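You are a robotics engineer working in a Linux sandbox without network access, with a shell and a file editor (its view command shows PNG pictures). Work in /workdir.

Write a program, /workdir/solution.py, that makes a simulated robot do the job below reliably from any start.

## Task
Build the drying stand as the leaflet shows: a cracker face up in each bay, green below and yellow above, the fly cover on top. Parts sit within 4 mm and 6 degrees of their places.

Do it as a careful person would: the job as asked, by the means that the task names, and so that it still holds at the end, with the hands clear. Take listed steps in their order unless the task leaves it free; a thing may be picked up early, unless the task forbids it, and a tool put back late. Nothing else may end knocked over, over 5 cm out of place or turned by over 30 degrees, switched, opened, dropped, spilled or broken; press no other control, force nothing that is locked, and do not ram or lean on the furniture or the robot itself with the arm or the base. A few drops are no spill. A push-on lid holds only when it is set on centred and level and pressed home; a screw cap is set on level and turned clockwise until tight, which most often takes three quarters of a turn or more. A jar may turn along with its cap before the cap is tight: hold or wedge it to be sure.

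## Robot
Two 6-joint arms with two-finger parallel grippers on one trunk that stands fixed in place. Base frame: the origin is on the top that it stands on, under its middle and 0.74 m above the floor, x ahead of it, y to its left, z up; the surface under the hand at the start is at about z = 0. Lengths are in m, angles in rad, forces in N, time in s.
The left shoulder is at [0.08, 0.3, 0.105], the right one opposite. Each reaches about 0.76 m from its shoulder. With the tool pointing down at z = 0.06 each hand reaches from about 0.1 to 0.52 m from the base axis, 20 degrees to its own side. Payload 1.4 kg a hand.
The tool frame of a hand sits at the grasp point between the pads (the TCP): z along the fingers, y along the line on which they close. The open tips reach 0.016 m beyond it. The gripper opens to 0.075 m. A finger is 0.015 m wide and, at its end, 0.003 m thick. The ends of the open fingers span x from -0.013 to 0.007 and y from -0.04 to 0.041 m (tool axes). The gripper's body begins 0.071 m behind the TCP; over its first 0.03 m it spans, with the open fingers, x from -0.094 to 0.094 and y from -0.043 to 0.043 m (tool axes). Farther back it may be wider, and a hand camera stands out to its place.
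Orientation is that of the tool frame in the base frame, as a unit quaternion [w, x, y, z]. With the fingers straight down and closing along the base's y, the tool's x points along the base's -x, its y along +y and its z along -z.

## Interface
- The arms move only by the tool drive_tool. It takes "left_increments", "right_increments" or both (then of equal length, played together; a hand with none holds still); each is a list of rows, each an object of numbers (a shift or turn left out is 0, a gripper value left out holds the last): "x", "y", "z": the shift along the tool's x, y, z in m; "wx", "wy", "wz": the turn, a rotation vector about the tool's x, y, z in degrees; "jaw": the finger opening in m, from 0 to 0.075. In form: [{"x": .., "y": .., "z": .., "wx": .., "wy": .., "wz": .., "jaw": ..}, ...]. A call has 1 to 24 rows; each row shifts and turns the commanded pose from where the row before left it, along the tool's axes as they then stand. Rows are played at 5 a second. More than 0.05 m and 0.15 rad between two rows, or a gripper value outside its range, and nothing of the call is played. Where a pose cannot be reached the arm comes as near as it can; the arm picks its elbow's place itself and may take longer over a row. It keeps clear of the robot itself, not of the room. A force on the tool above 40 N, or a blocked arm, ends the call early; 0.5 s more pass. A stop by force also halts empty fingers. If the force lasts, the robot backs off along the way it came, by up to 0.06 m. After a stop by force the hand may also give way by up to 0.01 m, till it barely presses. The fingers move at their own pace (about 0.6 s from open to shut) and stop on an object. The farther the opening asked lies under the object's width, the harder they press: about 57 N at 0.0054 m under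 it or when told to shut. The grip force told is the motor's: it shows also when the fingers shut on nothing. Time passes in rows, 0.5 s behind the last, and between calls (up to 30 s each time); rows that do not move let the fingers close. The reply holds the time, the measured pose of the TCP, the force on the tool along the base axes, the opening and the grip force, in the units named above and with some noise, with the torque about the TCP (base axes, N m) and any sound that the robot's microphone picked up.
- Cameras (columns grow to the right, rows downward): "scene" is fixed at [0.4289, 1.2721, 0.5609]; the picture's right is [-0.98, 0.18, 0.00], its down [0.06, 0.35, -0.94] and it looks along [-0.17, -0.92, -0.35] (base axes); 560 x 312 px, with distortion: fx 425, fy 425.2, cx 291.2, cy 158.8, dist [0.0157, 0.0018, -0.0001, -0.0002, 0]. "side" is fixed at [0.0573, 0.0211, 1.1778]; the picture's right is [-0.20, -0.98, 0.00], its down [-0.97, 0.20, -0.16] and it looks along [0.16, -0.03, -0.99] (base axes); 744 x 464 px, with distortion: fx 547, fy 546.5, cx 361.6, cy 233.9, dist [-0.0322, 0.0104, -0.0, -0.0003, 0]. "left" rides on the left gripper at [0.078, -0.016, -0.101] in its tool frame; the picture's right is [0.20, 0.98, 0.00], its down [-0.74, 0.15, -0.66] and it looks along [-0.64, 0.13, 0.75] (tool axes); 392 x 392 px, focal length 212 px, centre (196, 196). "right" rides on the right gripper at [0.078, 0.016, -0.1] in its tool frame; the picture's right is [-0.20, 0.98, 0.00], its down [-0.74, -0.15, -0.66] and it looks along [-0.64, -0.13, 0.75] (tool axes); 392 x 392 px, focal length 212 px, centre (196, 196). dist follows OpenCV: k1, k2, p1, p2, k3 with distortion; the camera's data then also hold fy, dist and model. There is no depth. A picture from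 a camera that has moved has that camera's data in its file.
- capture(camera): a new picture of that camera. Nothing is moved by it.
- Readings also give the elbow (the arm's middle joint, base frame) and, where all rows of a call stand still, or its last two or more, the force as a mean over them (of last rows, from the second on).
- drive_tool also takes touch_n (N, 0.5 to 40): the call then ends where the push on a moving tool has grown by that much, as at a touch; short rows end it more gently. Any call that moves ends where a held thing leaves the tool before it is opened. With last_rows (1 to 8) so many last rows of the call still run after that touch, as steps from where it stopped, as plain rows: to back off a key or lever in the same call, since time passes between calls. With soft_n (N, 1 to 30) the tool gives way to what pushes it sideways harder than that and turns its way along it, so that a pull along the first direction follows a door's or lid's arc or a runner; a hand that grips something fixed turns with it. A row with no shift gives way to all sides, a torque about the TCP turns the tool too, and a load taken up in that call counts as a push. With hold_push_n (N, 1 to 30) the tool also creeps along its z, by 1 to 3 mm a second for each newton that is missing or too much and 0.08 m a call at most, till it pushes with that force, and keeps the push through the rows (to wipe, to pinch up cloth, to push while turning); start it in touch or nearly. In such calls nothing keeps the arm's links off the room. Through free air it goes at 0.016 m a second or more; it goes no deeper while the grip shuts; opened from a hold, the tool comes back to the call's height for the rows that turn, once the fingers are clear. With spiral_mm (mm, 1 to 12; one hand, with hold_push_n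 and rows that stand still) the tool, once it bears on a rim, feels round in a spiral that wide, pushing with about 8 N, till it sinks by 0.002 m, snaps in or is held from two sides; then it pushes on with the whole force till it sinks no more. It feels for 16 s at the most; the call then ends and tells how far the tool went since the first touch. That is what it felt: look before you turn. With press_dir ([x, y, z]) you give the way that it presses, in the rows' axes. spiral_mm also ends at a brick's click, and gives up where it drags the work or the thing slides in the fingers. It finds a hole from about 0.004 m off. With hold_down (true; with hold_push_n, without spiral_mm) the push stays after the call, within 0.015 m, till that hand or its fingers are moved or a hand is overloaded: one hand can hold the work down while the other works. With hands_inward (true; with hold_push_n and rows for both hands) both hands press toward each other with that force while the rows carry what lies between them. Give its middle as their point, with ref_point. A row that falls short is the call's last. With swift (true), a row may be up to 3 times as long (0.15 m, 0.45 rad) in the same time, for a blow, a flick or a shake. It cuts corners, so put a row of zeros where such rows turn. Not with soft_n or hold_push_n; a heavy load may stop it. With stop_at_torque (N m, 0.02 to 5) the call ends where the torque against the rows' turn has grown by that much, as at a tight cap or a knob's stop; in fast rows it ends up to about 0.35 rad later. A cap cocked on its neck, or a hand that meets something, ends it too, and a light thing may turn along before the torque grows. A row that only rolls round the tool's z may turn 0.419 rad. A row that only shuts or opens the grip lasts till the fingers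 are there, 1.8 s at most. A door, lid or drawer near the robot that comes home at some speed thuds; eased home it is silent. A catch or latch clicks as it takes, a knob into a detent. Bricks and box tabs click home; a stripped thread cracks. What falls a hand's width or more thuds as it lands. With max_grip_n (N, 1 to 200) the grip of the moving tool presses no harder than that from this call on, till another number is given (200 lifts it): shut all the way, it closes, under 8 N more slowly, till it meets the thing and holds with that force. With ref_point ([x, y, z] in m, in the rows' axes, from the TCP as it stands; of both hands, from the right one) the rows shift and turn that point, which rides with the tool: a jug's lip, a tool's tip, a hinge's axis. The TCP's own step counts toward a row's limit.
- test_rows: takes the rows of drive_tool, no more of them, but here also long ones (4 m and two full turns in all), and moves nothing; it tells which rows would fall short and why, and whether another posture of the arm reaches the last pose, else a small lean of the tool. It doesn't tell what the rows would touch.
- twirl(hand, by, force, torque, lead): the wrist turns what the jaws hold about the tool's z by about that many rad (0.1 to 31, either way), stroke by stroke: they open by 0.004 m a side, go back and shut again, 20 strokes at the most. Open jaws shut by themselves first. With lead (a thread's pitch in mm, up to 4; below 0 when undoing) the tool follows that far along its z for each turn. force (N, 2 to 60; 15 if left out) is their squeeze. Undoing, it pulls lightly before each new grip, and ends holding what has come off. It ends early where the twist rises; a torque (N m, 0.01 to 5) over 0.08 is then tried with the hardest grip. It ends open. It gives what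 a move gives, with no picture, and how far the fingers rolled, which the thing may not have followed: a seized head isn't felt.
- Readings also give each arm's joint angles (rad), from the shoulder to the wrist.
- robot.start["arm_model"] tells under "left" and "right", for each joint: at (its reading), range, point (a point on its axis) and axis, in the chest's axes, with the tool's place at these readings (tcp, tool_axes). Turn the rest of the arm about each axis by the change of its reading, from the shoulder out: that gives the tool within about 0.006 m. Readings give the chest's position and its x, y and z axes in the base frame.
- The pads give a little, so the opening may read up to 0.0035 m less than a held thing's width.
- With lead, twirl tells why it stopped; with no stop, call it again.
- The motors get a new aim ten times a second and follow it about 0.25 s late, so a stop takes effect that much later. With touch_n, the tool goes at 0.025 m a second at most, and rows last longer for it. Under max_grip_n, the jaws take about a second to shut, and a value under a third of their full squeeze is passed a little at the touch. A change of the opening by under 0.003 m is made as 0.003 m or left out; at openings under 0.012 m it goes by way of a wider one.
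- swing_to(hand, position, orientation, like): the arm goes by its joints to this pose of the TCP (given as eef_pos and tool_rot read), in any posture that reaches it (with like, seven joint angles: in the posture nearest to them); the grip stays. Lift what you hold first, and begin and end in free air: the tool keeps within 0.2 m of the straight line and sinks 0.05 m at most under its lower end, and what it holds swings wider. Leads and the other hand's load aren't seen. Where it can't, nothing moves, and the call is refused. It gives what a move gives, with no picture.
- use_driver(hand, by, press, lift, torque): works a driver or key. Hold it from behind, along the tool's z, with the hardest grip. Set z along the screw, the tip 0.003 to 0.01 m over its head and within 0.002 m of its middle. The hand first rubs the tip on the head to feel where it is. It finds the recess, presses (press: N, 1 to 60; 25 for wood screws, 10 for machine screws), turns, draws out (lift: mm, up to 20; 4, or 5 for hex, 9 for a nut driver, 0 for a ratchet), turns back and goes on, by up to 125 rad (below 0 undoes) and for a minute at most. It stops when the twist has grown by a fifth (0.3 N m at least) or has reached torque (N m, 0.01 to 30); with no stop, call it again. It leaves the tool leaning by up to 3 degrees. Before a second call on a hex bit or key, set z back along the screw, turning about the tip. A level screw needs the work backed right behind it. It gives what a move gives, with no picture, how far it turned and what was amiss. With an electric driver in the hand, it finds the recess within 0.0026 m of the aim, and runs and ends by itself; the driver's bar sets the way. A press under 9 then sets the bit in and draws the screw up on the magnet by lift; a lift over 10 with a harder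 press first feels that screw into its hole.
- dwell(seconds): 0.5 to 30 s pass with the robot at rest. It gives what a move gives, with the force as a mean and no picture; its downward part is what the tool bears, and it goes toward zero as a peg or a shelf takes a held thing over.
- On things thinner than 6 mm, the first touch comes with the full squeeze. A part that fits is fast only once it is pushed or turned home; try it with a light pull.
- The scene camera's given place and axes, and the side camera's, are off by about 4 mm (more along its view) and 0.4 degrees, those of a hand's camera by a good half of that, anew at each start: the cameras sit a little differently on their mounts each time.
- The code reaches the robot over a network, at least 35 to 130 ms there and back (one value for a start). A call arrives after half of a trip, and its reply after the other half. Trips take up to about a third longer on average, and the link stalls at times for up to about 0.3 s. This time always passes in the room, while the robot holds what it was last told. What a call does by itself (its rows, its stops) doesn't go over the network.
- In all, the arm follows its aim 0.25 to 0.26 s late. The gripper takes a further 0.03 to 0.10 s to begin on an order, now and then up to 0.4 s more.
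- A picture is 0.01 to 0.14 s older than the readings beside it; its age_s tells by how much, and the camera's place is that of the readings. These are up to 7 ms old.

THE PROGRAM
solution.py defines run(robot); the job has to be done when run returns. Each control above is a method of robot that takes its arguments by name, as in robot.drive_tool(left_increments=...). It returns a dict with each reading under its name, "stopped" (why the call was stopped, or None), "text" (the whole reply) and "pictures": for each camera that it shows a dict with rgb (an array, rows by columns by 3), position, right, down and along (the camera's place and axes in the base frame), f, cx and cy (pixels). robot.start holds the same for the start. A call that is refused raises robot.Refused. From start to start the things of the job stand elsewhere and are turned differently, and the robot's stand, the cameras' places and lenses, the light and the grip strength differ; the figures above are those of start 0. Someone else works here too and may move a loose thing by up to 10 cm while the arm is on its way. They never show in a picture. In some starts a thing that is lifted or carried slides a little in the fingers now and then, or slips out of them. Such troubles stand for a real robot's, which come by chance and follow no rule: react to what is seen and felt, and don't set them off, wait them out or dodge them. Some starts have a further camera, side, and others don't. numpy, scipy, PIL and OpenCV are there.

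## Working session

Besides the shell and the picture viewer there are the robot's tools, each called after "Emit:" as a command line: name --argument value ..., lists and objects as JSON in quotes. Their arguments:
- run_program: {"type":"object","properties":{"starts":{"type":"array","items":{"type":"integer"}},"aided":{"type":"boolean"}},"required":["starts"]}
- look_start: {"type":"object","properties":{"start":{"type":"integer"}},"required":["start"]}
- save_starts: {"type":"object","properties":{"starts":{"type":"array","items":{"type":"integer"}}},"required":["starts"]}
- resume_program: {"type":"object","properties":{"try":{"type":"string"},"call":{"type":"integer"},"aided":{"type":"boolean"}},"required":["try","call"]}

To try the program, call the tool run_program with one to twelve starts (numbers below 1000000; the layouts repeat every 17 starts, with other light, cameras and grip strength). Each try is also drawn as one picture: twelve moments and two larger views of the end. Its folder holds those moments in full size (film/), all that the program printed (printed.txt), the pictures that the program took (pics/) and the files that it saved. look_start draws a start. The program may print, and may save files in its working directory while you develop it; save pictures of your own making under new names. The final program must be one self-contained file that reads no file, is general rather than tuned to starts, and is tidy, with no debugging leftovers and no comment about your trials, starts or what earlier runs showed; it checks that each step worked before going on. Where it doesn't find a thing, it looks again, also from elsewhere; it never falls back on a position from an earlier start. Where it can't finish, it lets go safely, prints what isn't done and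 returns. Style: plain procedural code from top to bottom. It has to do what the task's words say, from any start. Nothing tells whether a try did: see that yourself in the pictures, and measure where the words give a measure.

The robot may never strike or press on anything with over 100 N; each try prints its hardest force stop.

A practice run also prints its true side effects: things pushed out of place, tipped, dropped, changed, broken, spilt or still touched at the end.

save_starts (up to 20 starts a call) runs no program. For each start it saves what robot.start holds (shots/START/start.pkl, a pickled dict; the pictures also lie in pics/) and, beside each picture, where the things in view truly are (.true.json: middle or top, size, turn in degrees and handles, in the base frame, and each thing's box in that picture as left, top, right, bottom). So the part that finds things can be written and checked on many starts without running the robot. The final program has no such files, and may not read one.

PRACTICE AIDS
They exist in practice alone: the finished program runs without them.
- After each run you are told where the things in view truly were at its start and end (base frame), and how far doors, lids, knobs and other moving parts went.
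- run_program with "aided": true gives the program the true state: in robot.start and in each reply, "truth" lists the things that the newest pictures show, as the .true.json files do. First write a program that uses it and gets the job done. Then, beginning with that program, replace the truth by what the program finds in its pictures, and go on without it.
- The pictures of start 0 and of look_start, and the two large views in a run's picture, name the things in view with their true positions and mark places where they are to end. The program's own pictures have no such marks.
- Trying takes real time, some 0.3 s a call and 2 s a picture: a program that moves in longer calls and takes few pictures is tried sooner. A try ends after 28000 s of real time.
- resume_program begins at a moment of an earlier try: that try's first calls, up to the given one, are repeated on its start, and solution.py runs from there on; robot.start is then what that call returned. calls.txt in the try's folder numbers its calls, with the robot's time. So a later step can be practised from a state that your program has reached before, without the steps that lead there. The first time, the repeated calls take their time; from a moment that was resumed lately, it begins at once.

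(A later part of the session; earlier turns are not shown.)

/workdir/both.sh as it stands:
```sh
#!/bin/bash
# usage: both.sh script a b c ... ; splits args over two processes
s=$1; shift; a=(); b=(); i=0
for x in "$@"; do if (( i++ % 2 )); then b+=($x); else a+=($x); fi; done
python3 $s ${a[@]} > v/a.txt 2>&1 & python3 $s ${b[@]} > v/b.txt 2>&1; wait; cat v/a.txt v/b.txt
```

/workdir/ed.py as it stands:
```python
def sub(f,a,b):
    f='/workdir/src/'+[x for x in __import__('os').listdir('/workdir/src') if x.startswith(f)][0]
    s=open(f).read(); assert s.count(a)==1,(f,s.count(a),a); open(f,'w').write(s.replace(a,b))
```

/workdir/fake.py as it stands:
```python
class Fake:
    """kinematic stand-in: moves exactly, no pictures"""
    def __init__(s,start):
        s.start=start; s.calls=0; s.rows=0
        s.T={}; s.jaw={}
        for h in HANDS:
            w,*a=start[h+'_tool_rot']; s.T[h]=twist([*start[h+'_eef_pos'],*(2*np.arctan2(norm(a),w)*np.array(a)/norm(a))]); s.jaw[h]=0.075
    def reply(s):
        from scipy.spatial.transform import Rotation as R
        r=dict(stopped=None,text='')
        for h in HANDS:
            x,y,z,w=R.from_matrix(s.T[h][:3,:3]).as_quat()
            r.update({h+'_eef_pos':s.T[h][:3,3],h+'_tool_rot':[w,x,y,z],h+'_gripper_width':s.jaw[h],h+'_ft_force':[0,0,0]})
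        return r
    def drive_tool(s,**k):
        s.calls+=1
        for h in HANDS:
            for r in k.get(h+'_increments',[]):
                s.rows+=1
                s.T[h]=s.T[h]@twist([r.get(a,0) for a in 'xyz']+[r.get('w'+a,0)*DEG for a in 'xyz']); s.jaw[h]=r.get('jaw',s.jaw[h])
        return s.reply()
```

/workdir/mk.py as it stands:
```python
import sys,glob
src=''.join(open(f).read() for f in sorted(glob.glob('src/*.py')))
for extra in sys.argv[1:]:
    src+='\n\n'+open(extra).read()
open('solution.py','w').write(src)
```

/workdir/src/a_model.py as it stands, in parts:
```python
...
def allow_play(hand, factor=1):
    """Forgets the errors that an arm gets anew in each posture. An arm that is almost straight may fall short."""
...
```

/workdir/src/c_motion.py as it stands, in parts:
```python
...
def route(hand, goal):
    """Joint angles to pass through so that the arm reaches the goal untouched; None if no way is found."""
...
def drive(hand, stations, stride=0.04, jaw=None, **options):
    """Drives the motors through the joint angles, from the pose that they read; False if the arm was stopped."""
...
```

```bash
cd /workdir && cat src/c_motion.py
```

```text
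# ---------------------------------------------------------------------------------- planning

CLEAR = 16 * MM


def part_balls(name):
    """Small balls along the edges of a part, in its own frame."""
    points = np.concatenate([piece["edges"][:, :3] for piece in SHAPES[kind_of(name)]])
    _, first = np.unique(np.floor(points / (9 * MM)), axis=0, return_index=True)
    return np.column_stack([points[first], np.full(len(first), 1 * MM)])


def load_balls(name, in_tool):
    balls = part_balls(name)
    return np.column_stack([moved(in_tool, balls[:, :3]), balls[:, 3]])


def surroundings(hand, other_postures=None, **supposed):
    """All that the arm must keep clear of, and what it carries, ready for `gaps`.

    Parts may be supposed to be at other poses, or gone (None), and the other arm in other postures.
    """
    held = [name for name in held_by(hand) if name not in supposed]
    poses = {**{name: where(name) for name in parts if name not in held}, **supposed}
    placed = [(T, piece) for name, T in poses.items() if T is not None
              for piece in SHAPES[kind_of(name)] if piece["colour"] != HOLE]
    into = np.array([inverse(T @ shift(*piece["middle"]))[:3] for T, piece in placed])
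    rounding = np.array([piece["rounding"] for _, piece in placed])
    half = np.array([piece["half"] for _, piece in placed]) - np.outer(rounding, (1, 1, 0))
    other = OTHER[hand]
    return dict(into=into.transpose(2, 1, 0).reshape(4, -1), half=half.T, rounding=rounding,
                load=np.concatenate([load_balls(name, between(hand, name)) for name in held] + [np.zeros((0, 4))]),
                other=np.concatenate([balls_of(other, q, arms[other]["jaw"])[0]
                                      for q in other_postures or [arms[other]["q"]]]))


def distances(balls, around):
    """The distance from each of the balls to each piece around."""
    local = (balls[:, :3] @ around["into"][:3] + around["into"][3]).reshape(len(balls), 3, -1)
    dx, dy, dz = np.maximum(np.abs(local) - around["half"], 0).transpose(1, 0, 2)
    across = np.maximum(np.sqrt(dx ** 2 + dy ** 2) - around["rounding"], 0)
    return np.sqrt(across ** 2 + dz ** 2) - balls[:, 3:]


def gaps(hand, q, jaw, around):
    """The distances from the arm and its load to each thing around, less a margin for all but the fingers."""
    balls, tool = balls_of(hand, q, jaw)
    balls[:ALL_LINKS, 3] += 5 * MM
    balls[-len(PALM_BALLS[hand]):, 3] += 4 * MM
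    balls = np.concatenate([balls, np.column_stack([moved(tool, around["load"][:, :3]), around["load"][:, 3]])])
    centres, radii = balls[:, :3], balls[:, 3:]
    to_other = cdist(centres, around["other"][:, :3]) - radii - around["other"][:, 3]
    to_itself = cdist(centres[ALL_LINKS:], centres[:LONG_LINKS]) - radii[ALL_LINKS:] - radii[:LONG_LINKS, 0]
    to_clutter = session["clutter"].query(centres, distance_upper_bound=0.1)[0] - radii[:, 0] - 7 * MM
    return np.append(distances(balls[FOOT_BALLS:], around).min(0),
                     [to_other.min() - 0.015, 2.5 * (to_itself.min() + 5 * MM), min(to_clutter[FOOT_BALLS:].min(), 1)])


def body_gap(hand, q, jaw):
    """How much nearer the robot would let the hand come to its trunk and feet, which it judges by its motors."""
    balls, tool = balls_of(hand, q, jaw)
    x, y, z = moved(link_frames(FOOT[hand], q)[-1] @ inverse(tool), balls[ALL_LINKS:, :3]).T
    to_foot = np.hypot(x - 0.06, norm(np.maximum(np.column_stack([abs(abs(y) - 0.3) - 0.08, z - 0.04]), 0))) - 0.04
    to_trunk = norm(np.maximum(np.column_stack([np.hypot(x + 0.01, y) - 0.052, z - 0.085]), 0)) - 0.005
    return (np.minimum(to_foot, to_trunk) - balls[ALL_LINKS:, 3]).min()


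def sweep(a, b):
    """About how far the hand and its load travel between two sets of joint angles."""
    return norm((a - b) * [0.45, 0.4, 0.35, 0.25, 0.2, 0.15])


def route(hand, goal):
    """Joint angles to pass through so that the arm reaches the goal untouched; None if no way is found."""
    start, jaw, around = arms[hand]["q"], arms[hand]["jaw"], surroundings(hand)
    ends = [(q, gaps(hand, q, jaw, around)) for q in (start, goal)]

    def free(a, b):
        count = int(sweep(a, b) / 0.012) + 2
        for s in session["random"].permutation(count) / (count - 1):
            q = a + s * (b - a)
            need = np.min([np.minimum(CLEAR, gap - 1.5 * MM + 0.1 * sweep(q, end)) for end, gap in ends], axis=0)
            if (gaps(hand, q, jaw, around) < need).any():
                return False
        return True

    if free(start, goal):
        return [goal]
    share = session["random"].uniform(-0.1, 1.1, (400, 1))
    vias = start + share * (goal - start) + session["random"].normal(size=(400, 6)) * (
        np.linspace(0.05, 0.9, 400)[:, None] * [0.6, 0.7, 0.8, 0.7, 0.5, 0.7])
    vias = np.clip(vias, LOWEST + 0.06, HIGHEST - 0.06)
    from_start, to_goal = [], []
    for via in sorted(vias, key=lambda q: sweep(start, q) + sweep(q, goal)):
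        if gaps(hand, via, jaw, around).min() < CLEAR:
            continue
        onward, backward = free(via, goal), free(start, via)
        if onward and backward:
            return [via, goal]
        pairs = [(via, q) for q in to_goal if backward] + [(q, via) for q in from_start if onward]
        for a, b in sorted(pairs, key=lambda pair: sweep(*pair))[:2]:
            if free(a, b):
                return [a, b, goal]
        from_start += [via] * backward
        to_goal += [via] * onward
    return None


def viewpoints(hand, points, distance, elevation, unlike, other_postures):
    """Joint angles from which the hand's camera sees the points, in other ways than from `unlike`; the best first."""
    random, mount, target, options = session["random"], between("camera " + hand, hand), points.mean(0), []
    former = np.reshape([(target - eye) / norm(target - eye) for eye in unlike], (-1, 3))
    for wide in np.linspace(0.2, 1.6, 2500):
        off = random.normal(size=4) * wide
        up, far = elevation + 15 * DEG * off[0], distance * np.exp(0.2 * off[1] if off[1] > 0 else 0.1 * off[1])
        aim = shift(*target) @ turn(Z, random.uniform(-np.pi, np.pi)) @ turn(Y, -np.pi / 2 - up) @ shift(z=-far)
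        camera = (aim @ turn(Z, random.uniform(-np.pi, np.pi)) @ turn(Y, 28 * DEG * np.tanh(off[2] / 2))
                  @ turn(X, (20 * np.tanh(off[3] / 2) - 14) * DEG))
        q = motor_angles(hand, camera @ mount, 0.08)
        if q is not None:
            likeness = ((former @ aim[:3, Z]) ** 2).max(initial=0)
            effort = 1.5 * sweep(q, arms[hand]["q"]) + 6 * ramp(q[2], 1.0, 0.5)
            options.append((off @ off + effort + 5 * likeness, q, camera))
    around, rated = surroundings(hand, other_postures), []
    blockers = [name for name in in_sight() if parts[name]["on"] not in HANDS]
    for cost, q, camera in sorted(options, key=lambda option: option[0]):
        if len(rated) < 60 and gaps(hand, q, arms[hand]["jaw"], around).min() > 0.02:
            seen = moved(inverse(camera), points[::1 + len(points) // 40])
            sight = seen / norm(seen)[:, None]
            robot = np.concatenate([around["other"], balls_of(hand, q, arms[hand]["jaw"])[0]])
            depth = np.minimum(first_hits(camera, sight, blockers)[2] + 0.02, robot_depth(camera, sight, robot))
            visible = (depth > norm(seen)) & (np.abs(seen[:, :2]).max(1) < 0.85 * seen[:, Z])
            rated += [(cost - 12 * visible.mean(), q)] * bool(visible.any())
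    return [q for _, q in sorted(rated, key=lambda option: option[0])]


# ---------------------------------------------------------------------------------- moving

def take_readings(reply):
    for hand in HANDS:
        w, *axis = reply[hand + "_tool_rot"]
        rotation = 2 * np.arctan2(norm(axis), w) * np.array(axis) / norm(axis)
        note_tool(hand, twist([*reply[hand + "_eef_pos"], *rotation]))
        arms[hand].update(jaw=reply[hand + "_gripper_width"], force=np.array(reply[hand + "_ft_force"]))


def note_tool(hand, tool):
    """Records the tool pose as the motors read it. Readings that barely differ count as the same posture."""
    q, arm = joint_angles(FOOT[hand], tool), dict(arms[hand])
    arm["slack"] = np.clip(arm["slack"] - (q[0] - arm["q"][0]), -BACKLASH, BACKLASH)
    arm["posture"] += sweep(q, arm["q"]) > 4 * MM
    arms[hand] = dict(arm, q=q, tool=tool)


def drive(hand, stations, stride=0.04, jaw=None, **options):
    """Drives the motors through the joint angles, from the pose that they read; False if the arm was stopped."""
    q, tools = arms[hand]["q"], [arms[hand]["tool"]]
    for station in stations:
        count = int(max(sweep(q, station) / stride, np.abs(station - q).sum() / 0.4)) + 1
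        while True:
            leg = [link_frames(FOOT[hand], q + (station - q) * (i + 1) / count)[-1] for i in range(count)]
            steps = np.array([untwist(inverse(a) @ b) for a, b in zip(tools[-1:] + leg, leg)])
            if norm(steps[:, :3]).max() < stride and norm(steps[:, 3:]).max() < 3.4 * stride:
                break
            count += 1
        q, tools = station, tools + leg
    rows = [dict(zip(("x", "y", "z", "wx", "wy", "wz"), map(float, untwist(inverse(a) @ b) / [1, 1, 1, DEG, DEG, DEG])))
            for a, b in zip(tools, tools[1:])] + [{}]
    if jaw is not None:
        rows[0]["jaw"] = float(jaw)
    for first in range(0, len(rows), 24):
        reply = session["robot"].drive_tool(**{hand + "_increments": rows[first:first + 24]}, **options)
        take_readings(reply)
        if reply["stopped"]:
            print(f"The {hand} arm was stopped: {reply['stopped']}")
            return False
    return True


def travel(hand, goal, stride=0.04):
    """Moves the arm to the joint angles through free air."""
    way = route(hand, goal)
    return way is not None and all(drive(hand, [q], stride) for q in way)


def park(hand):
    return sweep(arms[hand]["q"], RESTING) < 0.03 or travel(hand, RESTING)


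def capture(hand):
    """Takes a picture once the hand has come to rest."""
    for _ in range(4):
        earlier, picture = arms[hand]["tool"], session["robot"].capture(camera=hand)["pictures"][hand]
        note_tool(hand, camera_pose(picture) @ inverse(parts["camera " + hand]["anchor"]))
        if norm(earlier[:3, 3] - arms[hand]["tool"][:3, 3]) < 2 * MM:
            break
        take_readings(session["robot"].dwell(seconds=0.7))
    return dict(develop(picture), camera="camera " + hand, arms=dict(arms))


def camera_pose(picture):
    left, _, right = np.linalg.svd(np.column_stack([picture["right"], picture["down"], picture["along"]]))
    T = shift(*picture["position"])
    T[:3, :3] = left @ right
    return T


def go_to_view(hand, points, distance, elevation, unlike=(), other_postures=None):
    """Moves a hand's camera to where it sees the points, from about so far away and so many degrees up."""
    return any(travel(hand, q) for q in viewpoints(hand, points, distance, elevation * DEG, unlike, other_postures)[:5])


def begin(robot):
    """Sets up the belief from the first readings."""
    for store in (belief, slots, parts, arms, session):
        store.clear()
    belief.update(x=np.zeros(0), P=np.zeros((0, 0)))
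    session.update(robot=robot, random=np.random.default_rng(0), clutter=cKDTree([[9, 9, 9]]), failures=[])
    for hand in HANDS:
        arms[hand] = dict(q=np.zeros(6), slack=0.0, posture=0)
        believe(hand + " foot", np.array([8 * MM, 3 * MM, 2 * MM, 0.2 * DEG, 0.25 * DEG, 0]),
                [0, 0, -2.2 * MM, 0, -1 * DEG, 0])
        believe(hand + " joints", np.array([0.4, 0.35, 0.5, 2.2, 1.4, 3]) * DEG, np.array([0, 0.1, 0.5, 0, 0, 0]) * DEG)
        allow_play(hand)
    take_readings(robot.start)
    for hand in HANDS:
        mount = inverse(arms[hand]["tool"]) @ camera_pose(robot.start["pictures"][hand])
        parts["camera " + hand] = dict(on=hand, anchor=mount)
        believe("camera " + hand, spread(1.8, 3, 0.2, 0.2))
    note_part("table", None, shift())
    note_part("trunk", None, shift())
    note_part("unexplored", None, shift())
    note_part("wall 0", None, shift(0.51) @ turn(Y, 20 * DEG))
    note_part("wall 1", None, shift(y=-0.44) @ turn(Z, -np.pi / 2))
```

```bash
cd /workdir && cat src/d_find.py src/f_job.py
```

```text
# ---------------------------------------------------------------------------------- finding

# Postures from which the hand cameras overlook the top between them.
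SURVEY = {
    "left": [(0.7, 0.2, 1.5, 1.4, 0.9, -1.5), (-0.3, 0.1, 1.8, 1.0, 1.0, -1.9), (-0.8, 0.3, 1.3, 0.8, 0.8, -1.9),
             (-1.4, -0.2, 1.7, 1.4, -0.5, 1.8), (-0.8, -0.5, 2.0, 1.4, -0.9, 1.8), (0.0, -0.3, 1.6, 1.4, -0.3, 1.4),
             (0.5, -0.8, 2.3, 1.4, -0.3, 1.9)],
    "right": [(0.2, 0.3, 1.6, 1.2, 1.2, -1.8), (0.3, -0.1, 1.9, 1.3, 1.2, -1.6), (1.2, -0.1, 1.7, 1.3, 0.7, -1.8),
              (0.2, 0.3, 1.3, 1.4, -0.8, 1.7), (-0.2, -0.3, 1.7, 1.4, -0.1, 1.6), (-0.3, -1.0, 2.2, 1.4, -0.8, 1.9)],
}
CRACKERS = ("green", "yellow")
UNGUIDED = (*CRACKERS, "cover")
POSTS = [f"post {i}" for i in range(4)]
LOOSE = ["holder", "purple", "red", "board", "cover"] + [f"{colour} {i}" for colour in CRACKERS for i in range(3)]


def trackable():
    return [name for name in in_sight() if kind_of(name) not in ("leaflet", "trunk")]


def look(hand):
    """Takes a picture and learns from it."""
    view = capture(hand)
    absorb(view, trackable())
    return view


def examine(name, cameras, allowances, axes=np.eye(4), least=0.35):
    """Measures a part anew, allowing for the least unseen motion that explains the pictures; False if it is gone."""
    views, before, trials = [capture(hand) for hand in cameras], snapshot(), []
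    for sigma in allowances:
        restore(before)
        loosen(name, sigma, axes)
        for view in views:
            absorb(view, trackable())
        trials.append((*matched(name, views), snapshot()))
        if trials[-1][1] > 0.9:
            break
    enough = max(share for _, share, _ in trials) - (0.08 if len(views) > 1 else 0.2)
    length, share, state = next(trial for trial in trials if trial[1] > enough)
    restore(state)
    parts[name]["doubt"] = 99 * (length > 10 and share < least)
    return not lost(name)


def survey(scatter):
    """Takes pictures all over the top, from postures scattered by so many radians."""
    views = []
    for hand in HANDS:
        for q in SURVEY[hand]:
            q = np.clip(q + scatter * session["random"].normal(size=6), LOWEST + 0.08, HIGHEST - 0.08)
            if gaps(hand, q, arms[hand]["jaw"], surroundings(hand)).min() > CLEAR and travel(hand, q):
                views.append(look(hand))
        park(hand)
    return views


def resting_pose(pose):
    """How a cracker lies at this spot: on the top, on the board, or propped on the board's edge."""
    spot = shift(*pose[:2, 3])
    if "board" not in parts:
        return spot
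    board = where("board")
    local = moved(inverse(board), spot[:3, 3])[:2]
    outward = board[:2, :2] @ (local - np.clip(local, *np.outer((-1, 1), SHAPES["board"][0]["half"][:2])))
    if norm(outward) < 0.5 * MM:
        return spot @ shift(z=BOARD_TOP)
    if norm(outward) > CRACKER_RADIUS + MM:
        return spot
    slope = np.arctan2(BOARD_TOP, CRACKER_RADIUS + norm(outward) - MM)
    return (spot @ shift(z=CRACKER_RADIUS * np.sin(slope)) @ turn(Z, np.arctan2(outward[Y], outward[X]))
            @ turn(Y, slope))


def try_pose(name, pose, sigma, views, on=None):
    """Supposes a part to be near this pose, and keeps it there if the pictures bear that out."""
    before = snapshot()
    if name in parts and kind_of(name) in OBLONG and (inverse(where(name)) @ pose)[X, X] < 0:
        pose = pose @ turn(Z, np.pi)
    note_part(name, on, pose, sigma)
    if name == "holder" and POSTS[0] not in parts:
        for post, x in zip(POSTS, HOLDER_HOLES):
            note_part(post, name, pose @ shift(x, 0, HOLDER_FLOOR), spread(0.3, 0, 0.5, 0))
    for view in views:
        absorb(view, family(name))
    least = LEAST_SHARE.get(kind_of(name), 0.7) + 0.08
    witnesses = sum(length > 10 and share > least for length, share in (matched(name, [view]) for view in views))
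    if witnesses >= 2 and matched(name, views)[1] > least:
        parts[name]["doubt"] = 0
        return True
    restore(before)
    return False


def look_for(name, views):
    """Finds a loose part in the pictures."""
    kind = kind_of(name)
    twins = [where(other)[:2, 3] for other in parts if kind_of(other) == kind and other != name]
    for score, pose in candidates(PLANS[kind], views, count=8 if kind in CRACKERS else 3):
        if score < 0.3 or any(norm(pose[:2, 3] - twin) < 0.04 for twin in twins):
            continue
        if kind in CRACKERS:
            if try_pose(name, resting_pose(pose), spread(6, 1, 1, 0), views):
                note_part(name, None, resting_pose(where(name)), spread(2, 0.5, 0.5, 0))
                return True
        elif try_pose(name, pose, spread(6, 0, 0, 3), views):
            return True
    return False


def find_base(views):
    """Finds the base in single pictures; seen from many postures, it also tells the errors of both arms."""
    found = [(*candidates(PLANS["base"], [view], count=1)[0], view) for view in views]
    found.sort(key=lambda entry: -entry[0])
    return any(try_pose("base", pose, spread(30, 0, 0, 8), [view for _, _, view in found[i:] + found[:i]])
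               for i, (_, pose, _) in enumerate(found[:3]))


def map_room(views):
    """Replaces the cautious first bounds by what the pictures show around the work."""
    crackers = np.array([where(name)[:2, 3] for name in parts if kind_of(name) in CRACKERS])
    session["clutter"] = cKDTree(find_clutter(views, crackers))
    score, leaflet = candidates(PLANS["leaflet"], views, count=1)[0]
    if score > 0.6:
        note_part("leaflet 0", None, leaflet @ turn(Y, -LEAFLET_SLOPE))
        note_part("leaflet 1", None, leaflet @ shift(-0.02, 0.72) @ turn(Y, -LEAFLET_SLOPE))
        note_part("wall 0", None, leaflet @ shift(0.165))
        note_part("unexplored", None, leaflet @ shift(-0.6, 1.72))
    else:
        del parts["unexplored"]


def widen_room():
    """The wall on the right is no nearer than any frame reaches."""
    reach = min(moved(where(name), part_balls(name)[:, :3])[:, Y].min() for name in ("purple", "red"))
    note_part("wall 1", None, shift(y=min(where("wall 1")[Y, 3], reach - 0.025)) @ turn(Z, -np.pi / 2))


def find_everything():
    """Looks over the top until all parts are found; gives those that are not."""
    views, missing = [], ["base"]
    for scatter in (0, 0.15, 0.25):
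        views += survey(scatter)
        if "base" in parts or find_base(views):
            missing = [name for name in LOOSE if name not in parts and not look_for(name, views) and name != "board"]
        if not missing:
            map_room(views)
            widen_room()
            break
    return missing


def nudges(name, *sizes):
    """How a part may have been pushed along what it stands on, by about so many mm; a post leans instead."""
    if kind_of(name) == "post":
        return [spread(min(size, 1.5), 0, 0.6 * size, 0) for size in sizes]
    return [spread(size, 0, 0, 0.35 * size * (kind_of(name) in OBLONG)) for size in sizes]


def search(name, haunts=()):
    """Looks for a lost part: at its haunts (what it is on there, and its pose), near them, then all over the top."""
    last, views = where(name), []
    haunts = [*haunts, (parts[name]["on"], last)]
    for hand in HANDS:
        park(hand)
    note_part("haze", None, shift(*last[:2, 3]))
    note_part(name, None, shift(z=-1.0) @ last)
    for attempt in range(6):
        if attempt < 4:
            spot = haunts[-1 - attempt % len(haunts)][1]
            points = spot[:3, 3] * [1, 1, 0] + session["random"].normal(size=(30, 3)) * [0.05, 0.05, 0] + [0, 0, 0.02]
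            for hand in HANDS:
                if go_to_view(hand, points, 0.3, 65, [view["pose"][:3, 3] for view in views]):
                    views.append(look(hand))
                park(hand)
        else:
            views += survey(0.15 * (attempt - 4))
        found = any(try_pose(name, pose, *nudges(name, size), views, on) for size in (2, 8) for on, pose in haunts)
        if found or (kind_of(name) in PLANS and look_for(name, views)):
            del parts["haze"]
            widen_room()
            return True
    return False


# ---------------------------------------------------------------------------------- the job

def in_place(name, seat, strict):
    """Whether a part sits in its seat. Those that nothing centres are held to less, if strict, for the cameras' sake."""
    error = inverse(seat) @ where(name)
    angle = np.hypot(np.arccos(min(error[Z, Z], 1)), np.arcsin(error[Y, X]) * (kind_of(name) in OBLONG))
    middle = KEY_POINTS[kind_of(name)].mean(0)
    limit = 2.2 if strict and kind_of(name) in UNGUIDED else 3.4
    return not lost(name) and norm(moved(error, middle) - middle) < limit * MM and angle < 4.5 * DEG


def relocate(name, haunts):
    """Finds a part again if it is lost; False if it stays so."""
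    if lost(name) and parts[name]["on"] == "holder":
        search("holder")
    return not lost(name) or search(name, haunts)


def carry(stance, places):
    """Takes a part to the first of the places (what it is on there, and its pose) that will have it, or else back."""
    hand, name = stance["hand"], stance["name"]
    home = (parts[name]["on"], stance["pose"])
    if not take(stance, wary=len(session["failures"]) < 3):
        session["failures"].append((hand, stance["q"]))
    for on, pose in places + [home]:
        if name in held_by(hand) and holding(hand, name):
            leave(hand, name, on, pose)
    if name in held_by(hand) and holding(hand, name):
        for spot in free_spots(name, where(name)[:3, 3] * [1, 1, 0]):
            if not holding(hand, name) or leave(hand, name, None, spot):
                break
        else:
            set_down(hand, name)
    if name in held_by(hand):
        note_part(name, None, where(name))
        parts[name]["doubt"] = 99
    return [home] + places[:1]


def install(names, on, seat):
    """Brings one of the parts to the seat on the part `on` and checks it there; gives its name, or None."""
    session["failures"], haunts = [], []
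    for attempt in range(10):
        if not (relocate("base", []) and all(relocate(name, haunts * (len(names) == 1)) for name in names)):
            return None
        for name in names:
            if in_place(name, where(on) @ seat, strict=attempt < 4):
                note_part(name, on, where(name), *nudges(name, 0.7))
                return name
        stance, spot = plan_move(names, where(on) @ seat)
        if stance is None:
            return None
        haunts = carry(stance, [(None, spot)] if spot is not None else [(on, where(on) @ seat)] * 2)
        if parts[stance["name"]]["on"] != haunts[0][0] or lost(stance["name"]):
            names = [stance["name"]]
    return None


def inspect(names):
    """Measures the parts afresh from above, with the fingers out of the way."""
    points, eyes = np.concatenate([load_balls(name, where(name))[:, :3] for name in names]), []
    for name in names:
        loosen(name, *nudges(name, 2 if kind_of(name) in UNGUIDED else 0.5))
    for hand in sorted(HANDS, key=lambda hand: -sweep(arms[hand]["q"], RESTING)):
        if park(OTHER[hand]) and go_to_view(hand, points, 0.24, 65, eyes):
            eyes.append(look(hand)["pose"][:3, 3])


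def build_layer(kind, on, seats):
    """Fills the seats with parts of one kind, and sets right those that are found to be off."""
    placed = [None] * len(seats)
    for strict in (True, True, False):
        for i, seat in enumerate(seats):
            spare = [name for name in parts if kind_of(name) == kind and name not in placed]
            if placed[i] is None or not in_place(placed[i], where(on) @ seat, True):
                placed[i] = install([placed[i]] if placed[i] else spare, on, seat)
            if placed[i] is None:
                return False
        inspect(placed)
        if all(in_place(name, where(on) @ seat, strict) for name, seat in zip(placed, seats)):
            return True
    return False


def layers():
    """The leaflet's steps in their order: the kind of part, what it goes on, and its seats there."""
    holes = [shift(x * MM, y * MM, POST_FOOT) for x, y in HOLES]
    yield "post", "base", sorted(holes, key=lambda hole: -(where("base") @ hole)[X, 3])
    for frame, colour in (("purple", "green"), ("red", "yellow")):
        yield frame, "base", [shift(z=LEDGE[frame])]
        bays = [shift(*between(frame, "base")[:2, 3] / 2) @ shift(x * MM, 0, NET) for x in BAYS]
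        yield colour, frame, sorted(bays, key=lambda bay: (where(frame) @ bay)[Y, 3])
    yield "cover", "red", [shift(*between("red", "base")[:2, 3] / 2, FRAME_TOP)]


def build():
    """Does the job; gives what is left undone, or None."""
    for hand in HANDS:
        tool = where(hand)
        for share in (0.5, 1):
            glide(hand, shift(z=share * (0.19 - tool[Z, 3])) @ tool @ turn(Y, -25 * DEG * share), 0.03)
        set_jaw(hand, 4 * MM)
        park(hand)
    missing = find_everything()
    if missing:
        return "nothing is built, since these were not found: " + ", ".join(missing)
    for kind, on, seats in layers():
        if not build_layer(kind, on, seats):
            return f"the {kind} layer is not complete, and those above it are missing"
    return None


def run(robot):
    begin(robot)
    try:
        undone = build()
    except robot.Refused as refusal:
        undone = f"the stand is unfinished, since a move was refused ({refusal})"
    for hand in HANDS:
        for name in held_by(hand):
            set_down(hand, name)
        park(hand)
    print(f"Not done: {undone}." if undone else "The drying stand is built.")
```

```bash
cd /workdir && cat src/e_handle.py; cat dbg.py; cat t10.py
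```

```text
# ---------------------------------------------------------------------------------- choosing a grasp

FRAME_GRIP = dict(points=[(0, 42.25, 6, 0), (0, -42.25, 6, 0)], width=7.5, openings=(26,), force=40, spins=2, symmetry=2)
CRACKER_GRIP = dict(points=[(0, 0, 2.5, 2)], width=55, openings=(62, 68, 75), force=5, spins=24, symmetry=24)

# How each kind of part is held. points: where the fingertips' lowest corner goes, and how far leaning fingers reach
# past that; width: what lies between them; openings: those to come and go with (all mm); force: the squeeze (N);
# spins: from how many sides it can be taken; symmetry: in how many turns it fits its seat.
GRIPS = {"purple": FRAME_GRIP, "red": FRAME_GRIP, "green": CRACKER_GRIP, "yellow": CRACKER_GRIP,
         "post": dict(points=[(0, 0, 62, 8)], width=14.2, openings=(30, 40), force=30, spins=24, symmetry=24),
         "cover": dict(points=[(0, 0, 33, 9)], width=24, openings=(48,), force=25, spins=24, symmetry=2)}
LEANS = np.arange(-60, 46, 7.5) * DEG

# How far above its seat a part first comes near what takes it (m).
ENTRY = {"post": 0.02, "purple": 0.079, "red": 0.024, "green": 0.012, "yellow": 0.012, "cover": 0.004}


def grasp_pose(kind, point, lean, spin):
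    """The tool's pose in the frame of the part."""
    sine = np.sin(lean)
    return (turn(Z, 2 * np.pi * spin / GRIPS[kind]["spins"]) @ shift(*np.array(point[:3]) * MM)
            @ shift(-point[3] * sine * MM, 0, (6.5 - 5 * abs(sine)) * abs(sine) * MM) @ DOWN @ turn(Y, lean)
            @ shift((5 * sine - 0.5) * MM, 0, -16 * MM))


def rate_stance(hand, name, pose, grasp, around, least_gap, margin):
    """The hand with its fingers round a part at this pose, and what that costs; None if it does not fit there."""
    q = motor_angles(hand, pose @ grasp, margin)
    if q is None or motor_angles(hand, shift(z=0.03) @ pose @ grasp, 0.6 * margin) is None:
        return None
    options = [(np.exp(-gap / (5 * MM)).sum(), jaw) for jaw in np.array(GRIPS[kind_of(name)]["openings"]) * MM
               for gap in [np.append(gaps(hand, q, jaw, around), body_gap(hand, q, jaw) + 4 * MM)]
               if gap.min() > least_gap]
    if not options:
        return None
    crowding, jaw = min(options)
    strain = np.exp(-np.minimum(q - LOWEST, HIGHEST - q) / 0.12).sum() + 1.5 * ramp(q[2], 1.2, 0.6)
    setbacks = sum(2 * np.exp(-(sweep(q, bad) / 0.1) ** 2) for arm, bad in session["failures"] if arm == hand)
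    return dict(hand=hand, name=name, pose=pose, grasp=grasp, q=q, jaw=jaw, around=around, least_gap=least_gap,
                cost=crowding + strain + setbacks)


def stances(name, pose):
    """The ways in which either hand could have its fingers round a part at this pose."""
    grip, found = GRIPS[kind_of(name)], []
    for hand in HANDS:
        around = surroundings(hand, [RESTING], **{name: pose})
        for point, lean, spin in product(grip["points"], LEANS, range(grip["spins"])):
            stance = rate_stance(hand, name, pose, grasp_pose(kind_of(name), point, lean, spin), around, 0.8 * MM, 0.08)
            if stance:
                hold = (hand, point, lean, spin % (grip["spins"] // grip["symmetry"]))
                found.append(dict(stance, hold=hold, cost=stance["cost"] + 0.6 * lean ** 2))
    return found


def airiness(stance):
    """The gap that the hand gains by rising straight up, with the part and without. Notes that "headroom"."""
    if "headroom" not in stance:
        hand, name, jaw = stance["hand"], stance["name"], stance["jaw"]
        loaded = dict(surroundings(hand, [RESTING], **{name: None}), load=load_balls(name, inverse(stance["grasp"])))
        stance.update(headroom=0, airiness=0)
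        for height in np.arange(0.015, 0.15, 0.01):
            q = motor_angles(hand, shift(z=height) @ stance["pose"] @ stance["grasp"], 0.03)
            gap = -1 if q is None else gaps(hand, q, jaw, stance["around"]).min()
            if gap < stance["least_gap"] or stance["airiness"] > CLEAR:
                break
            gap = min(gap, gaps(hand, q, jaw, loaded).min())
            if height > 0.03 and gap > stance["airiness"] - 0.5 * MM:
                stance.update(headroom=height, airiness=min(gap, 0.4 * height))
    return stance["airiness"]


def airiest(options, needs=(CLEAR, 9 * MM, 5 * MM)):
    """The cheapest of the options (a cost, then stances) that leave the hand room to come and go; None if none do."""
    for need, (_, *chosen) in product(needs, sorted(options, key=lambda option: option[0])):
        if all(airiness(stance) > need for stance in chosen):
            return chosen
    return None


def best_pair(takes, leaves):
    """The best stances to take a part and to leave it with one and the same hold; None if there are none."""
    return airiest([(take["cost"] + leave["cost"] + 0.3 * sweep(take["q"], leave["q"]), take, leave)
                    for take in takes for leave in leaves if take["hold"] == leave["hold"]])


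def leaving_stance(hand, name, pose):
    """The best stance to leave a part at this pose, as it now sits in the hand; None if there is none."""
    around, grasp, count = surroundings(hand, [RESTING], **{name: pose}), between(name, hand), GRIPS[kind_of(name)]["symmetry"]
    options = [rate_stance(hand, name, pose @ turn(Z, 2 * np.pi * i / count), grasp, around, -1.5 * MM, 0.03)
               for i in range(count)]
    chosen = airiest([(stance["cost"] + 0.3 * sweep(stance["q"], arms[hand]["q"]), stance) for stance in options if stance],
                     (CLEAR - 2 * MM, 7 * MM, 3 * MM))
    return chosen and chosen[0]


def free_spots(name, near):
    """Poses on the bare top at which the part would lie well clear of all else, the nearest first."""
    around, cell, corner = surroundings("left", **{name: None, "table": None}), 0.004, np.array([-0.1, -0.8])
    floor = np.array([[(*(corner + cell * np.array([i, j])), 0.01, 0) for j in range(360)] for i in range(200)])
    room_map = np.minimum([distances(row, around).min(1) for row in floor],
                          session["clutter"].query(floor[..., :3])[0] - 0.02)
    spots = session["random"].uniform((0.1, -0.6, 0), (0.5, 0.45, np.pi * (kind_of(name) in OBLONG)), (40000, 3))
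    room, cos, sin = np.full(len(spots), 0.04), np.cos(spots[:, 2]), np.sin(spots[:, 2])
    for x, y, *_ in part_balls(name):
        cells = np.rint((spots[:, :2] + np.column_stack([x * cos - y * sin, x * sin + y * cos]) - corner) / cell)
        room = np.minimum(room, room_map[tuple(cells.astype(int).T)])
    spots, taken = spots[np.argsort(norm(spots[:, :2] - near[:2]) - 6 * room + 9 * (room < 0.01))[:sum(room >= 0.01)]], []
    while len(spots) and len(taken) < 25:
        taken.append(shift(*spots[0, :2]) @ turn(Z, spots[0, 2]))
        spots = spots[np.hypot(norm(spots[:, :2] - spots[0, :2]), 0.12 * np.sin(spots[:, 2] - spots[0, 2])) > 0.04]
    return taken


def plan_move(names, goal):
    """A stance to take one of the parts, and None if it can go straight to the goal, or else a spot on the way."""
    takes = [stance for name in names for stance in stances(name, where(name))]
    leaves = stances(names[0], goal)
    pair = best_pair(takes, leaves)
    if pair:
        return pair[0], None
    for name in names:
        own = [take for take in takes if take["name"] == name]
        for spot in free_spots(name, (where(name)[:3, 3] + goal[:3, 3]) / 2 * [0.8, 1, 0]) if own and leaves else []:
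            halfway = stances(name, spot)
            pair = best_pair(own, halfway)
            if pair and best_pair(halfway, leaves):
                return pair[0], spot
    return None, None


# ---------------------------------------------------------------------------------- handling

def set_jaw(hand, opening, force=200):
    rows = [{"jaw": float(opening)}, {}]
    take_readings(session["robot"].drive_tool(**{hand + "_increments": rows}, max_grip_n=force))


def glide(hand, tool, stride=0.015):
    """Moves the tool along a straight line to this true pose, or as far as it can; False if it falls short."""
    start = where(hand)
    step = untwist(inverse(start) @ tool)
    count = int(norm(step[:3]) / 0.012) + 1
    stations = [motor_angles(hand, start @ twist(step * (i + 1) / count), -0.03) for i in range(count)]
    reachable = list(takewhile(lambda q: q is not None, stations))
    return drive(hand, reachable, stride) and len(reachable) == count


def rise(hand, height):
    """Lifts the tool straight up to this height, slowly at first."""
    gain = height - where(hand)[Z, 3]
    return (gain < 0.02 or glide(hand, shift(z=0.012) @ where(hand), 0.006)) and glide(
        hand, shift(z=height - where(hand)[Z, 3]) @ where(hand))


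def offsets(points, pose, target):
    """How far the farthest of these points is beside its target, and how far the lowest is above it."""
    error = moved(pose, points) - moved(target, points)
    return norm(error[:, :2]).max(), error[:, Z].min()


def steer(hand, tool, points, tolerance, tries=5):
    """Glides to a pose, and corrects what friction leaves until the points (tool frame) are near; False if blocked."""
    for attempt in range(tries):
        if not glide(hand, tool):
            return False
        beside, above = offsets(points, where(hand), tool)
        if beside < tolerance and abs(above) < tolerance + 0.7 * MM:
            break
        if attempt and above > 4.5 * MM:
            return False
    return True


def holding(hand, name):
    return abs(arms[hand]["jaw"] - (GRIPS[kind_of(name)]["width"] - 1) * MM) < 3.5 * MM


def check_hold(hand, name, cameras, slip):
    """Measures how the part sits in the hand, where it may have slid by some mm or more; False if it is gone."""
    turning = 0.25 * DEG if kind_of(name) in CRACKERS else DEG
    sliding = np.array([MM, 0.3 * MM, MM, 0.3 * turning, turning, 0.3 * turning])
    seen = examine(name, cameras, [size * sliding for size in (slip, 3, 9)], between(name, hand))
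    return holding(hand, name) and (seen or len(cameras) == 1)


def take(stance, wary):
    """Picks the part up and lifts it into free air; False if that did not work out."""
    hand, name, grasp, jaw, room = (stance[key] for key in ("hand", "name", "grasp", "jaw", "headroom"))
    tips, above = np.array([[0, -jaw / 2, 0.016], [0, jaw / 2, 0.016]]), shift(z=room) @ stance["pose"] @ grasp
    if gaps(hand, arms[hand]["q"], jaw, surroundings(hand)).min() < 6 * MM and not park(hand):
        return False
    set_jaw(hand, jaw)
    if not (park(OTHER[hand]) and travel(hand, motor_angles(hand, above, -1))):
        return False
    loosen(name, *nudges(name, 1.5))
    for height, tolerance in ((max(room - 0.025, 0.024), 3 * MM), (0.014, 1.5 * MM), (0, 1 * MM), (None, None)):
        if not examine(name, [hand], nudges(name, 0), least=0.47 if wary else 0.25):
            break
        if height is None:
            set_jaw(hand, 0, GRIPS[kind_of(name)]["force"])
            if holding(hand, name):
                centring = shift(y=-(inverse(where(hand)) @ where(name) @ grasp)[Y, 3])
                note_part(name, hand, where(hand) @ centring @ between(hand, name))
                return rise(hand, above[Z, 3] + 3 * MM) and check_hold(hand, name, [hand], 1.2)
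            set_jaw(hand, jaw)
            parts[name]["doubt"] = 99
        elif not steer(hand, shift(z=height) @ where(name) @ grasp, tips, tolerance):
            break
    rise(hand, above[Z, 3])
    return False


def lower(hand, name, seat, on, cameras):
    """Lowers the held part to its seat in steps, measuring after each; False if it is caught on the way, or gone."""
    points, entry = KEY_POINTS[kind_of(name)], ENTRY[kind_of(name)] if on else 0.004
    heights = [entry + 0.012, entry + 0.004, *np.linspace(entry, 0.5 * MM, int(entry / 0.008) + 2)[1:]]
    for height in heights:
        target = shift(z=height) @ where(on) @ seat
        tries = 6 if height > entry else 2 if entry > 0.015 else 4
        if not steer(hand, target @ between(name, hand), moved(between(hand, name), points), 0.8 * MM, tries):
            return False
        if on:
            loosen("base", spread(0.2, 0, 0, 0.05))
        if not check_hold(hand, name, cameras, 0.2) or offsets(points, where(name), target)[1] > 4 * MM:
            return False
    return True


def let_go(hand, name, opening, on, height):
    """Opens the fingers, and notes the part as lying level at this height."""
    pose = where(name)
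    set_jaw(hand, opening)
    level = shift(*pose[:2, 3], height) @ turn(Z, np.arctan2(pose[Y, X], pose[X, X]))
    spin = kind_of(name) in OBLONG
    note_part(name, on, level, spread(2.5, 0.3, 0.3, spin) if kind_of(name) in UNGUIDED else spread(1.5, 2, 1, spin))


def leave(hand, name, on, pose):
    """Carries the held part to a pose on the part `on` or on the top, lowers it there and lets go."""
    stance, other = leaving_stance(hand, name, pose), OTHER[hand]
    if stance is None or not park(other):
        return False
    seat, above = inverse(where(on)) @ stance["pose"], shift(z=stance["headroom"]) @ stance["pose"] @ stance["grasp"]
    postures = [motor_angles(hand, above, -1), stance["q"]]
    if not travel(hand, postures[0], 0.025) or not holding(hand, name):
        return False
    outline = load_balls(name, shift(z=ENTRY[kind_of(name)] / 2) @ stance["pose"])[:, :3]
    eye = stance["pose"] @ stance["grasp"] @ between(hand, "camera " + hand)
    cameras = [other, hand] if go_to_view(other, outline, 0.24, 40, [eye[:3, 3]], postures) else [hand]
    for _ in range(2):
        if not check_hold(hand, name, cameras, 1.5) or (on and lost("base")):
            return False
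        lowered = lower(hand, name, seat, on, cameras)
        if lowered:
            let_go(hand, name, stance["jaw"], on, pose[Z, 3])
        rise(hand, above[Z, 3] + 3 * MM)
        if lowered:
            examine(name, cameras, nudges(name, 0, 6) + [spread(4, 6, 4, 2)] * (kind_of(name) not in UNGUIDED))
            return True
    session["failures"].append((hand, stance["q"]))
    return False


def set_down(hand, name):
    """Lowers the held part onto whatever lies under it, and lets go."""
    tool, around, jaw, drop = where(hand), surroundings(hand), arms[hand]["jaw"], 0
    for deeper in np.arange(0.003, 0.4, 0.003):
        q = motor_angles(hand, shift(z=-deeper) @ tool, 0)
        if q is None or gaps(hand, q, jaw, around).min() < 0:
            break
        drop = deeper
    glide(hand, shift(z=-drop) @ tool, 0.01)
    set_jaw(hand, min(GRIPS[kind_of(name)]["openings"]) * MM)
    note_part(name, None, where(name))
    rise(hand, tool[Z, 3])
import time as _time, pickle as _pickle, traceback as _tb, os as _os
_KIND={'drying stand base':'base','bamboo post':'post','purple net frame':'purple','red net frame':'red','small green cracker':'green','small yellow cracker':'yellow','white fly cover':'cover','post holder':'holder','cracker board':'board'}
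_MID={'base':14,'post':63.5,'purple':8,'red':8,'green':6,'yellow':6,'cover':26,'holder':10,'board':4}
_D=dict(n=0,calls=0,truth=[],t=0,focus=None,base=None,log=None,views=[],seen={})
def _log(*a):
    _D['log'].write('%d t%.0f '%(_D['calls'],_D['t'])+' '.join(str(x) for x in a)+'\n'); _D['log'].flush()
def _v(x,k=1000,f='%.1f'): return '('+','.join(f%(a*k) for a in x)+')'
class _R:
    def __init__(s,r): s.r=r; s.start=r.start
    def drive_tool(s,**k):
        r=s.r.drive_tool(**k); _D['calls']+=1; _D['t']=r['t']; _D['last']=r
        if r['stopped']: _log('STOPPED',r['stopped'])
        for line in r['text'].split('\n'):
            if 'sound' in line.lower() or 'heard' in line.lower(): _log('SOUND',line)
        return r
    def dwell(s,**k):
        _D['calls']+=1; _log('DWELL'); return s.r.dwell(**k)
    def capture(s,camera):
        r=s.r.capture(camera=camera); _D['calls']+=1; _D['truth']=r.get('truth',[]); _D['pic']=r['pictures'][camera]
        for t in _D['truth']:
            if t['name']=='drying stand base': _D['base']=t
        return r
def _truth(n):
    k=kind_of(n); opts=[t for t in _D['truth'] if _KIND.get(t['name'])==k]
    if not opts or not _D['base'] or 'base' not in parts: return ''
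    B=where('base'); yaw=np.arctan2(B[1,0],B[0,0]); d=(_D['base']['yaw']*DEG-yaw+np.pi/2)%np.pi-np.pi/2
    M=shift(*_D['base']['centre'][:2])@turn(Z,d)@shift(*-B[:2,3])
    T=M@where(n); c=moved(T,np.array([0,0,_MID[k]*MM])); t=min(opts,key=lambda t:norm(c-t['centre']))
    return 'truth%s err%s tilt %.1f/%d'%(t['centre'],_v(c-t['centre']),np.arccos(min(1,T[2,2]))/DEG,t['tilt'])+(' yaw%.1f'%((np.arctan2(T[1,0],T[0,0])/DEG-t['yaw']+90)%180-90) if k in('purple','red','cover') else '')
_capture=capture
def capture(hand):
    state=_pickle.dumps((belief,slots,parts,arms,{k:v for k,v in session.items() if k!='robot'}))
    view=_capture(hand); _D['n']+=1; view['n']=_D['n']; view['rgb']=_D['pic']['rgb']; _D['views'].append(view)
    _pickle.dump((state,_D['pic'],hand,_D['focus'],_D['truth']),open('s%03d.pkl'%_D['n'],'wb'))
    for t in _D['truth']:
        if t['name'] in _KIND and _KIND[t['name']] not in('post','green','yellow'):
            old=_D['seen'].get(t['name']); k=_KIND[t['name']]
            if old is not None and k in parts and parts[k]['on'] not in HANDS and norm(np.array(old['centre'])-t['centre'])>0.004 and _D['focus']!=k: _log('TRUTH MOVED',k,old['centre'],old['yaw'],t['centre'],t['yaw'])
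            _D['seen'][t['name']]=t
    return view
def _report(tag,n,before,views):
    msg='%s %s'%(tag,' '.join('%d%s'%(v['n'],v['camera'][7]) for v in views))
    if before is not None:
        d=untwist(inverse(before)@where(n))
        msg+=' %s %s d%s r%s %s%s'%(n,' '.join('%d/%.2f'%v['verdict'][n] if n in v['verdict'] else '-' for v in views),_v(before[:3,:3]@d[:3]),_v(before[:3,:3]@d[3:],1/DEG),_truth(n),' JUMP' if norm(d[:3])>0.003 or norm(d[3:])>3*DEG else '')
    low=['%s %d/%.2f'%(m,*v['verdict'][m]) for v in views for m in v['verdict'] if v['verdict'][m][0]>10 and v['verdict'][m][1]<0.4]
    _log(msg+(' low '+','.join(low) if low else ''))
    for view in views:
      if trackable():
        now=dict(arms); arms.update(view['arms']); e=outlines(view,trackable()); arms.update(now)
        im=cv2.resize(np.ascontiguousarray(view['rgb'][...,::-1]),None,fx=2,fy=2,interpolation=cv2.INTER_CUBIC)
        for p in e['px']:
            x,y=(p*2+0.5).round().astype(int); im[y:y+2,x:x+2]=(255,255,0)
        cv2.putText(im,str(view['n']),(5,30),0,1,(0,0,255),2); cv2.imwrite('o%03d.jpg'%view['n'],im,[1,80])
_look=look
def look(hand):
    n=_D['focus']; before=where(n) if n in parts else None; _D['views']=[]
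    view=_look(hand); _report('look',n,before,[view]); return view
_examine=examine
def examine(name,*a,**k):
    before=where(name); _D['views']=[]
    r=_examine(name,*a,**k); _report('exam' if r else 'exam GONE',name,before,_D['views']); return r
_glide=glide
def glide(hand,tool,*a,**k):
    b=where(hand); ok=_glide(hand,tool,*a,**k); T=where(hand); r=untwist(inverse(tool)@T)
    _log('  glide',hand[0],'by',_v(tool[:3,3]-b[:3,3]),'err',_v(T[:3,3]-tool[:3,3]),_v(tool[:3,:3]@r[3:],1/DEG,'%.2f'),'F',_v(arms[hand]['force'],1,'%.0f'),'jaw %.1f'%(arms[hand]['jaw']*1e3),'' if ok else 'FAILED')
    return ok
def _wrap(name,show=lambda *a,**k:'',res=lambda r:r):
    f=globals()[name]
    def g(*a,**k):
        s=show(*a,**k); t=_time.process_time()
        if name in('take','leave','search','install','inspect'): _log('>>',name,s)
        r=f(*a,**k); _log('<<',name,s,'->',res(r),'cpu%.1f'%(_time.process_time()-t)); return r
    globals()[name]=g
def _st(s,wary):
    _D['focus']=s['name']
    return '%s %s lean%.0f jaw%.0f room%.0f q%s wary%d'%(s['name'],s['hand'],s['hold'][2]/DEG,s['jaw']*1e3,s['headroom']*1e3,_v(s['q'],1),wary)
def _lv(h,n,on,pose):
    _D['focus']=n
    return '%s %s on %s %s'%(n,h,on,_v(pose[:3,3],f='%.0f'))
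def _ds(s): return s and '%s %s jaw%.0f room%.0f cost%.1f q%s'%(s['name'],s['hand'],s['jaw']*1e3,s['headroom']*1e3,s['cost'],_v(s['q'],1))
_wrap('take',_st); _wrap('leave',_lv); _wrap('search',lambda n,*a:n); _wrap('install',lambda n,*a:n); _wrap('inspect',lambda n:n)
_wrap('travel',lambda h,q,*a:h[0]+_v(q,1)); _wrap('plan_move',res=lambda r:(_ds(r[0]),r[1] is not None and 'RELAY'+_v(r[1][:2,3]))); _wrap('leaving_stance',res=_ds)
_wrap('go_to_view',lambda h,*a,**k:h); _wrap('set_down',lambda h,n:n)
_in_place=in_place
def in_place(name,seat,strict):
    r=_in_place(name,seat,strict); e=untwist(inverse(seat)@where(name))
    if norm(e[:3])<0.03: _log('in_place',name,_v(e[:3]),_v(e[3:5],1/DEG),'doubt%d'%parts[name]['doubt'],_truth(name),r or 'OFF')
    return r
_wrap('set_jaw',lambda h,o,*a:'%s %.0f'%(h[0],o*1e3),lambda r:' '.join('%.1f/%.0fN'%(arms[h]['jaw']*1e3,_D['last'][h+'_finger_force']) for h in HANDS))
_wrap('find_everything'); _wrap('look_for',lambda n,*a:n)
_allow_play=allow_play
def allow_play(h,factor=1):
    if factor>1: _log('SHAKY',h)
    _allow_play(h,factor)
_run=run
def run(robot):
    _D['log']=open('log.txt','w'); t=_time.time()
    try: _run(_R(robot))
    except Exception: _log(_tb.format_exc()); print(_tb.format_exc()[-900:])
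    print('real %.0f s, cpu %.0f s, %d looks'%(_time.time()-t,_time.process_time(),_D['n']))
exec(open('off.py').read()); exec(open('fake.py').read())
def restore_state(n):
    st=pickle.load(open(f'v/state{n}.pkl','rb'))
    for a,b in zip((belief,slots,parts,arms,session),st): a.clear(); a.update(b)
    for h in HANDS:
        if h+' give' not in slots: believe(h+' give',np.zeros(6))
def desc(s): return 'j%.0f h%.0f c%.1f'%(s['jaw']*1e3,s['headroom']*1e3,s['cost'])
class Fk(Fake):
    def __init__(s):
        s.calls=s.rows=0; s.T={h:link_frames(FOOT[h],arms[h]['q'])[-1] for h in HANDS}; s.jaw={h:0.004 for h in HANDS}
def dry(n):
    """runs build with the belief as truth"""
    global examine,look,holding,set_jaw,go_to_view,travel,leaving_stance,plan_move
    restore_state(n); session['robot']=R=Fk(); take_readings(R.reply())
    for kind,on,seats in layers():
        t=time.time(); ok=build_layer(kind,on,seats); print(' [%s %s %.0fs]'%(kind,ok,time.time()-t),flush=True)
    print(R.calls,R.rows)
examine=lambda *a,**k: True
look=lambda h: dict(pose=where('camera '+h))
_sj=set_jaw
def set_jaw(hand,opening,force=200):
    if opening==0: opening=GRIPS[kind_of(session['focus'])]['width']*MM
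    _sj(hand,opening,force)
_pm=plan_move
def plan_move(names,goal):
    s,spot=_pm(names,goal)
    if s is None: print(' NO PLAN',names,[len(stances(m,where(m))) for m in names],len(stances(names[0],goal)),end='')
    else: session['focus']=s['name']; print(' %s %s l%.0f %s%s'%(s['name'],s['hand'][0],s['hold'][2]/DEG,desc(s),'' if spot is None else ' RELAY %s'%spot[:2,3]),end='')
    return s,spot
_ls=leaving_stance
def leaving_stance(*a):
    s=_ls(*a); print(' > '+(desc(s) if s else 'NO STANCE'),end=';'); return s
_tr=travel
def travel(h,q,*a):
    r=_tr(h,q,*a)
    if not r: print(' (noroute %s)'%h[0],end='')
    return r
_gv=go_to_view
def go_to_view(h,*a,**k):
    r=_gv(h,*a,**k)
    if not r: print(' (noview %s)'%h[0],end='')
    return r
if __name__=='__main__':
    for n in map(int,sys.argv[1:]): print('==',n); dry(n)
```

```bash
cd /workdir && python3 - <<'E'
from ed import sub
sub('c','''    way = route(hand, goal)
    return way is not None and all(drive(hand, [q], stride) for q in way)
''','''    way = route(hand, goal)
    arrived = way is not None and all(drive(hand, [q], stride) for q in way)
    if way is not None:
        allow_play(hand)
    return arrived
''')
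E
time ./both.sh t10.py 0 18 19 37 21 22 23 24 25 26 27 28 29 30 31 32 33 > v/dry.txt 2>&1; grep -E "==|False|NO |noroute|noview|RELAY|Error|Trace" v/dry.txt | sed -E 's/ (j[0-9]+ h[0-9]+ c[0-9.]+)//g' | cut -c1-260
```

```text
== 0
== 19
== 21
== 23
== 25
 purple r l-15 RELAY [ 0.261 -0.181] >; purple l l0 >; (noroute l) >; [purple True 7s]
== 27
 post 3 l l15 >; post 0 l l15 >; post 2 l l15 >; post 1 l l15 (noroute l) post 1 l l7 >; [post True 14s]
== 29
 purple r l-15 RELAY [ 0.368 -0.286] >; purple r l-15 >; [purple True 3s]
== 31
== 33
 purple r l-15 RELAY [ 0.227 -0.149] >; purple r l-22 >; [purple True 3s]
== 18
== 37
== 22
== 24
 purple r l-15 RELAY [ 0.33  -0.198] >; purple r l-15 >; [purple True 3s]
== 26
== 28
 purple r l-15 RELAY [ 0.337 -0.212] >; purple r l-22 >; [purple True 3s]
== 30
== 32
real	5m22.872s
user	9m56.234s
sys	0m2.283s
```

```bash
cd /workdir && rm -rf src_bak4 && cp -r src src_bak4 && python3 mk.py dbg.py && python3 -c "import solution"
```

```text
(no output)
```

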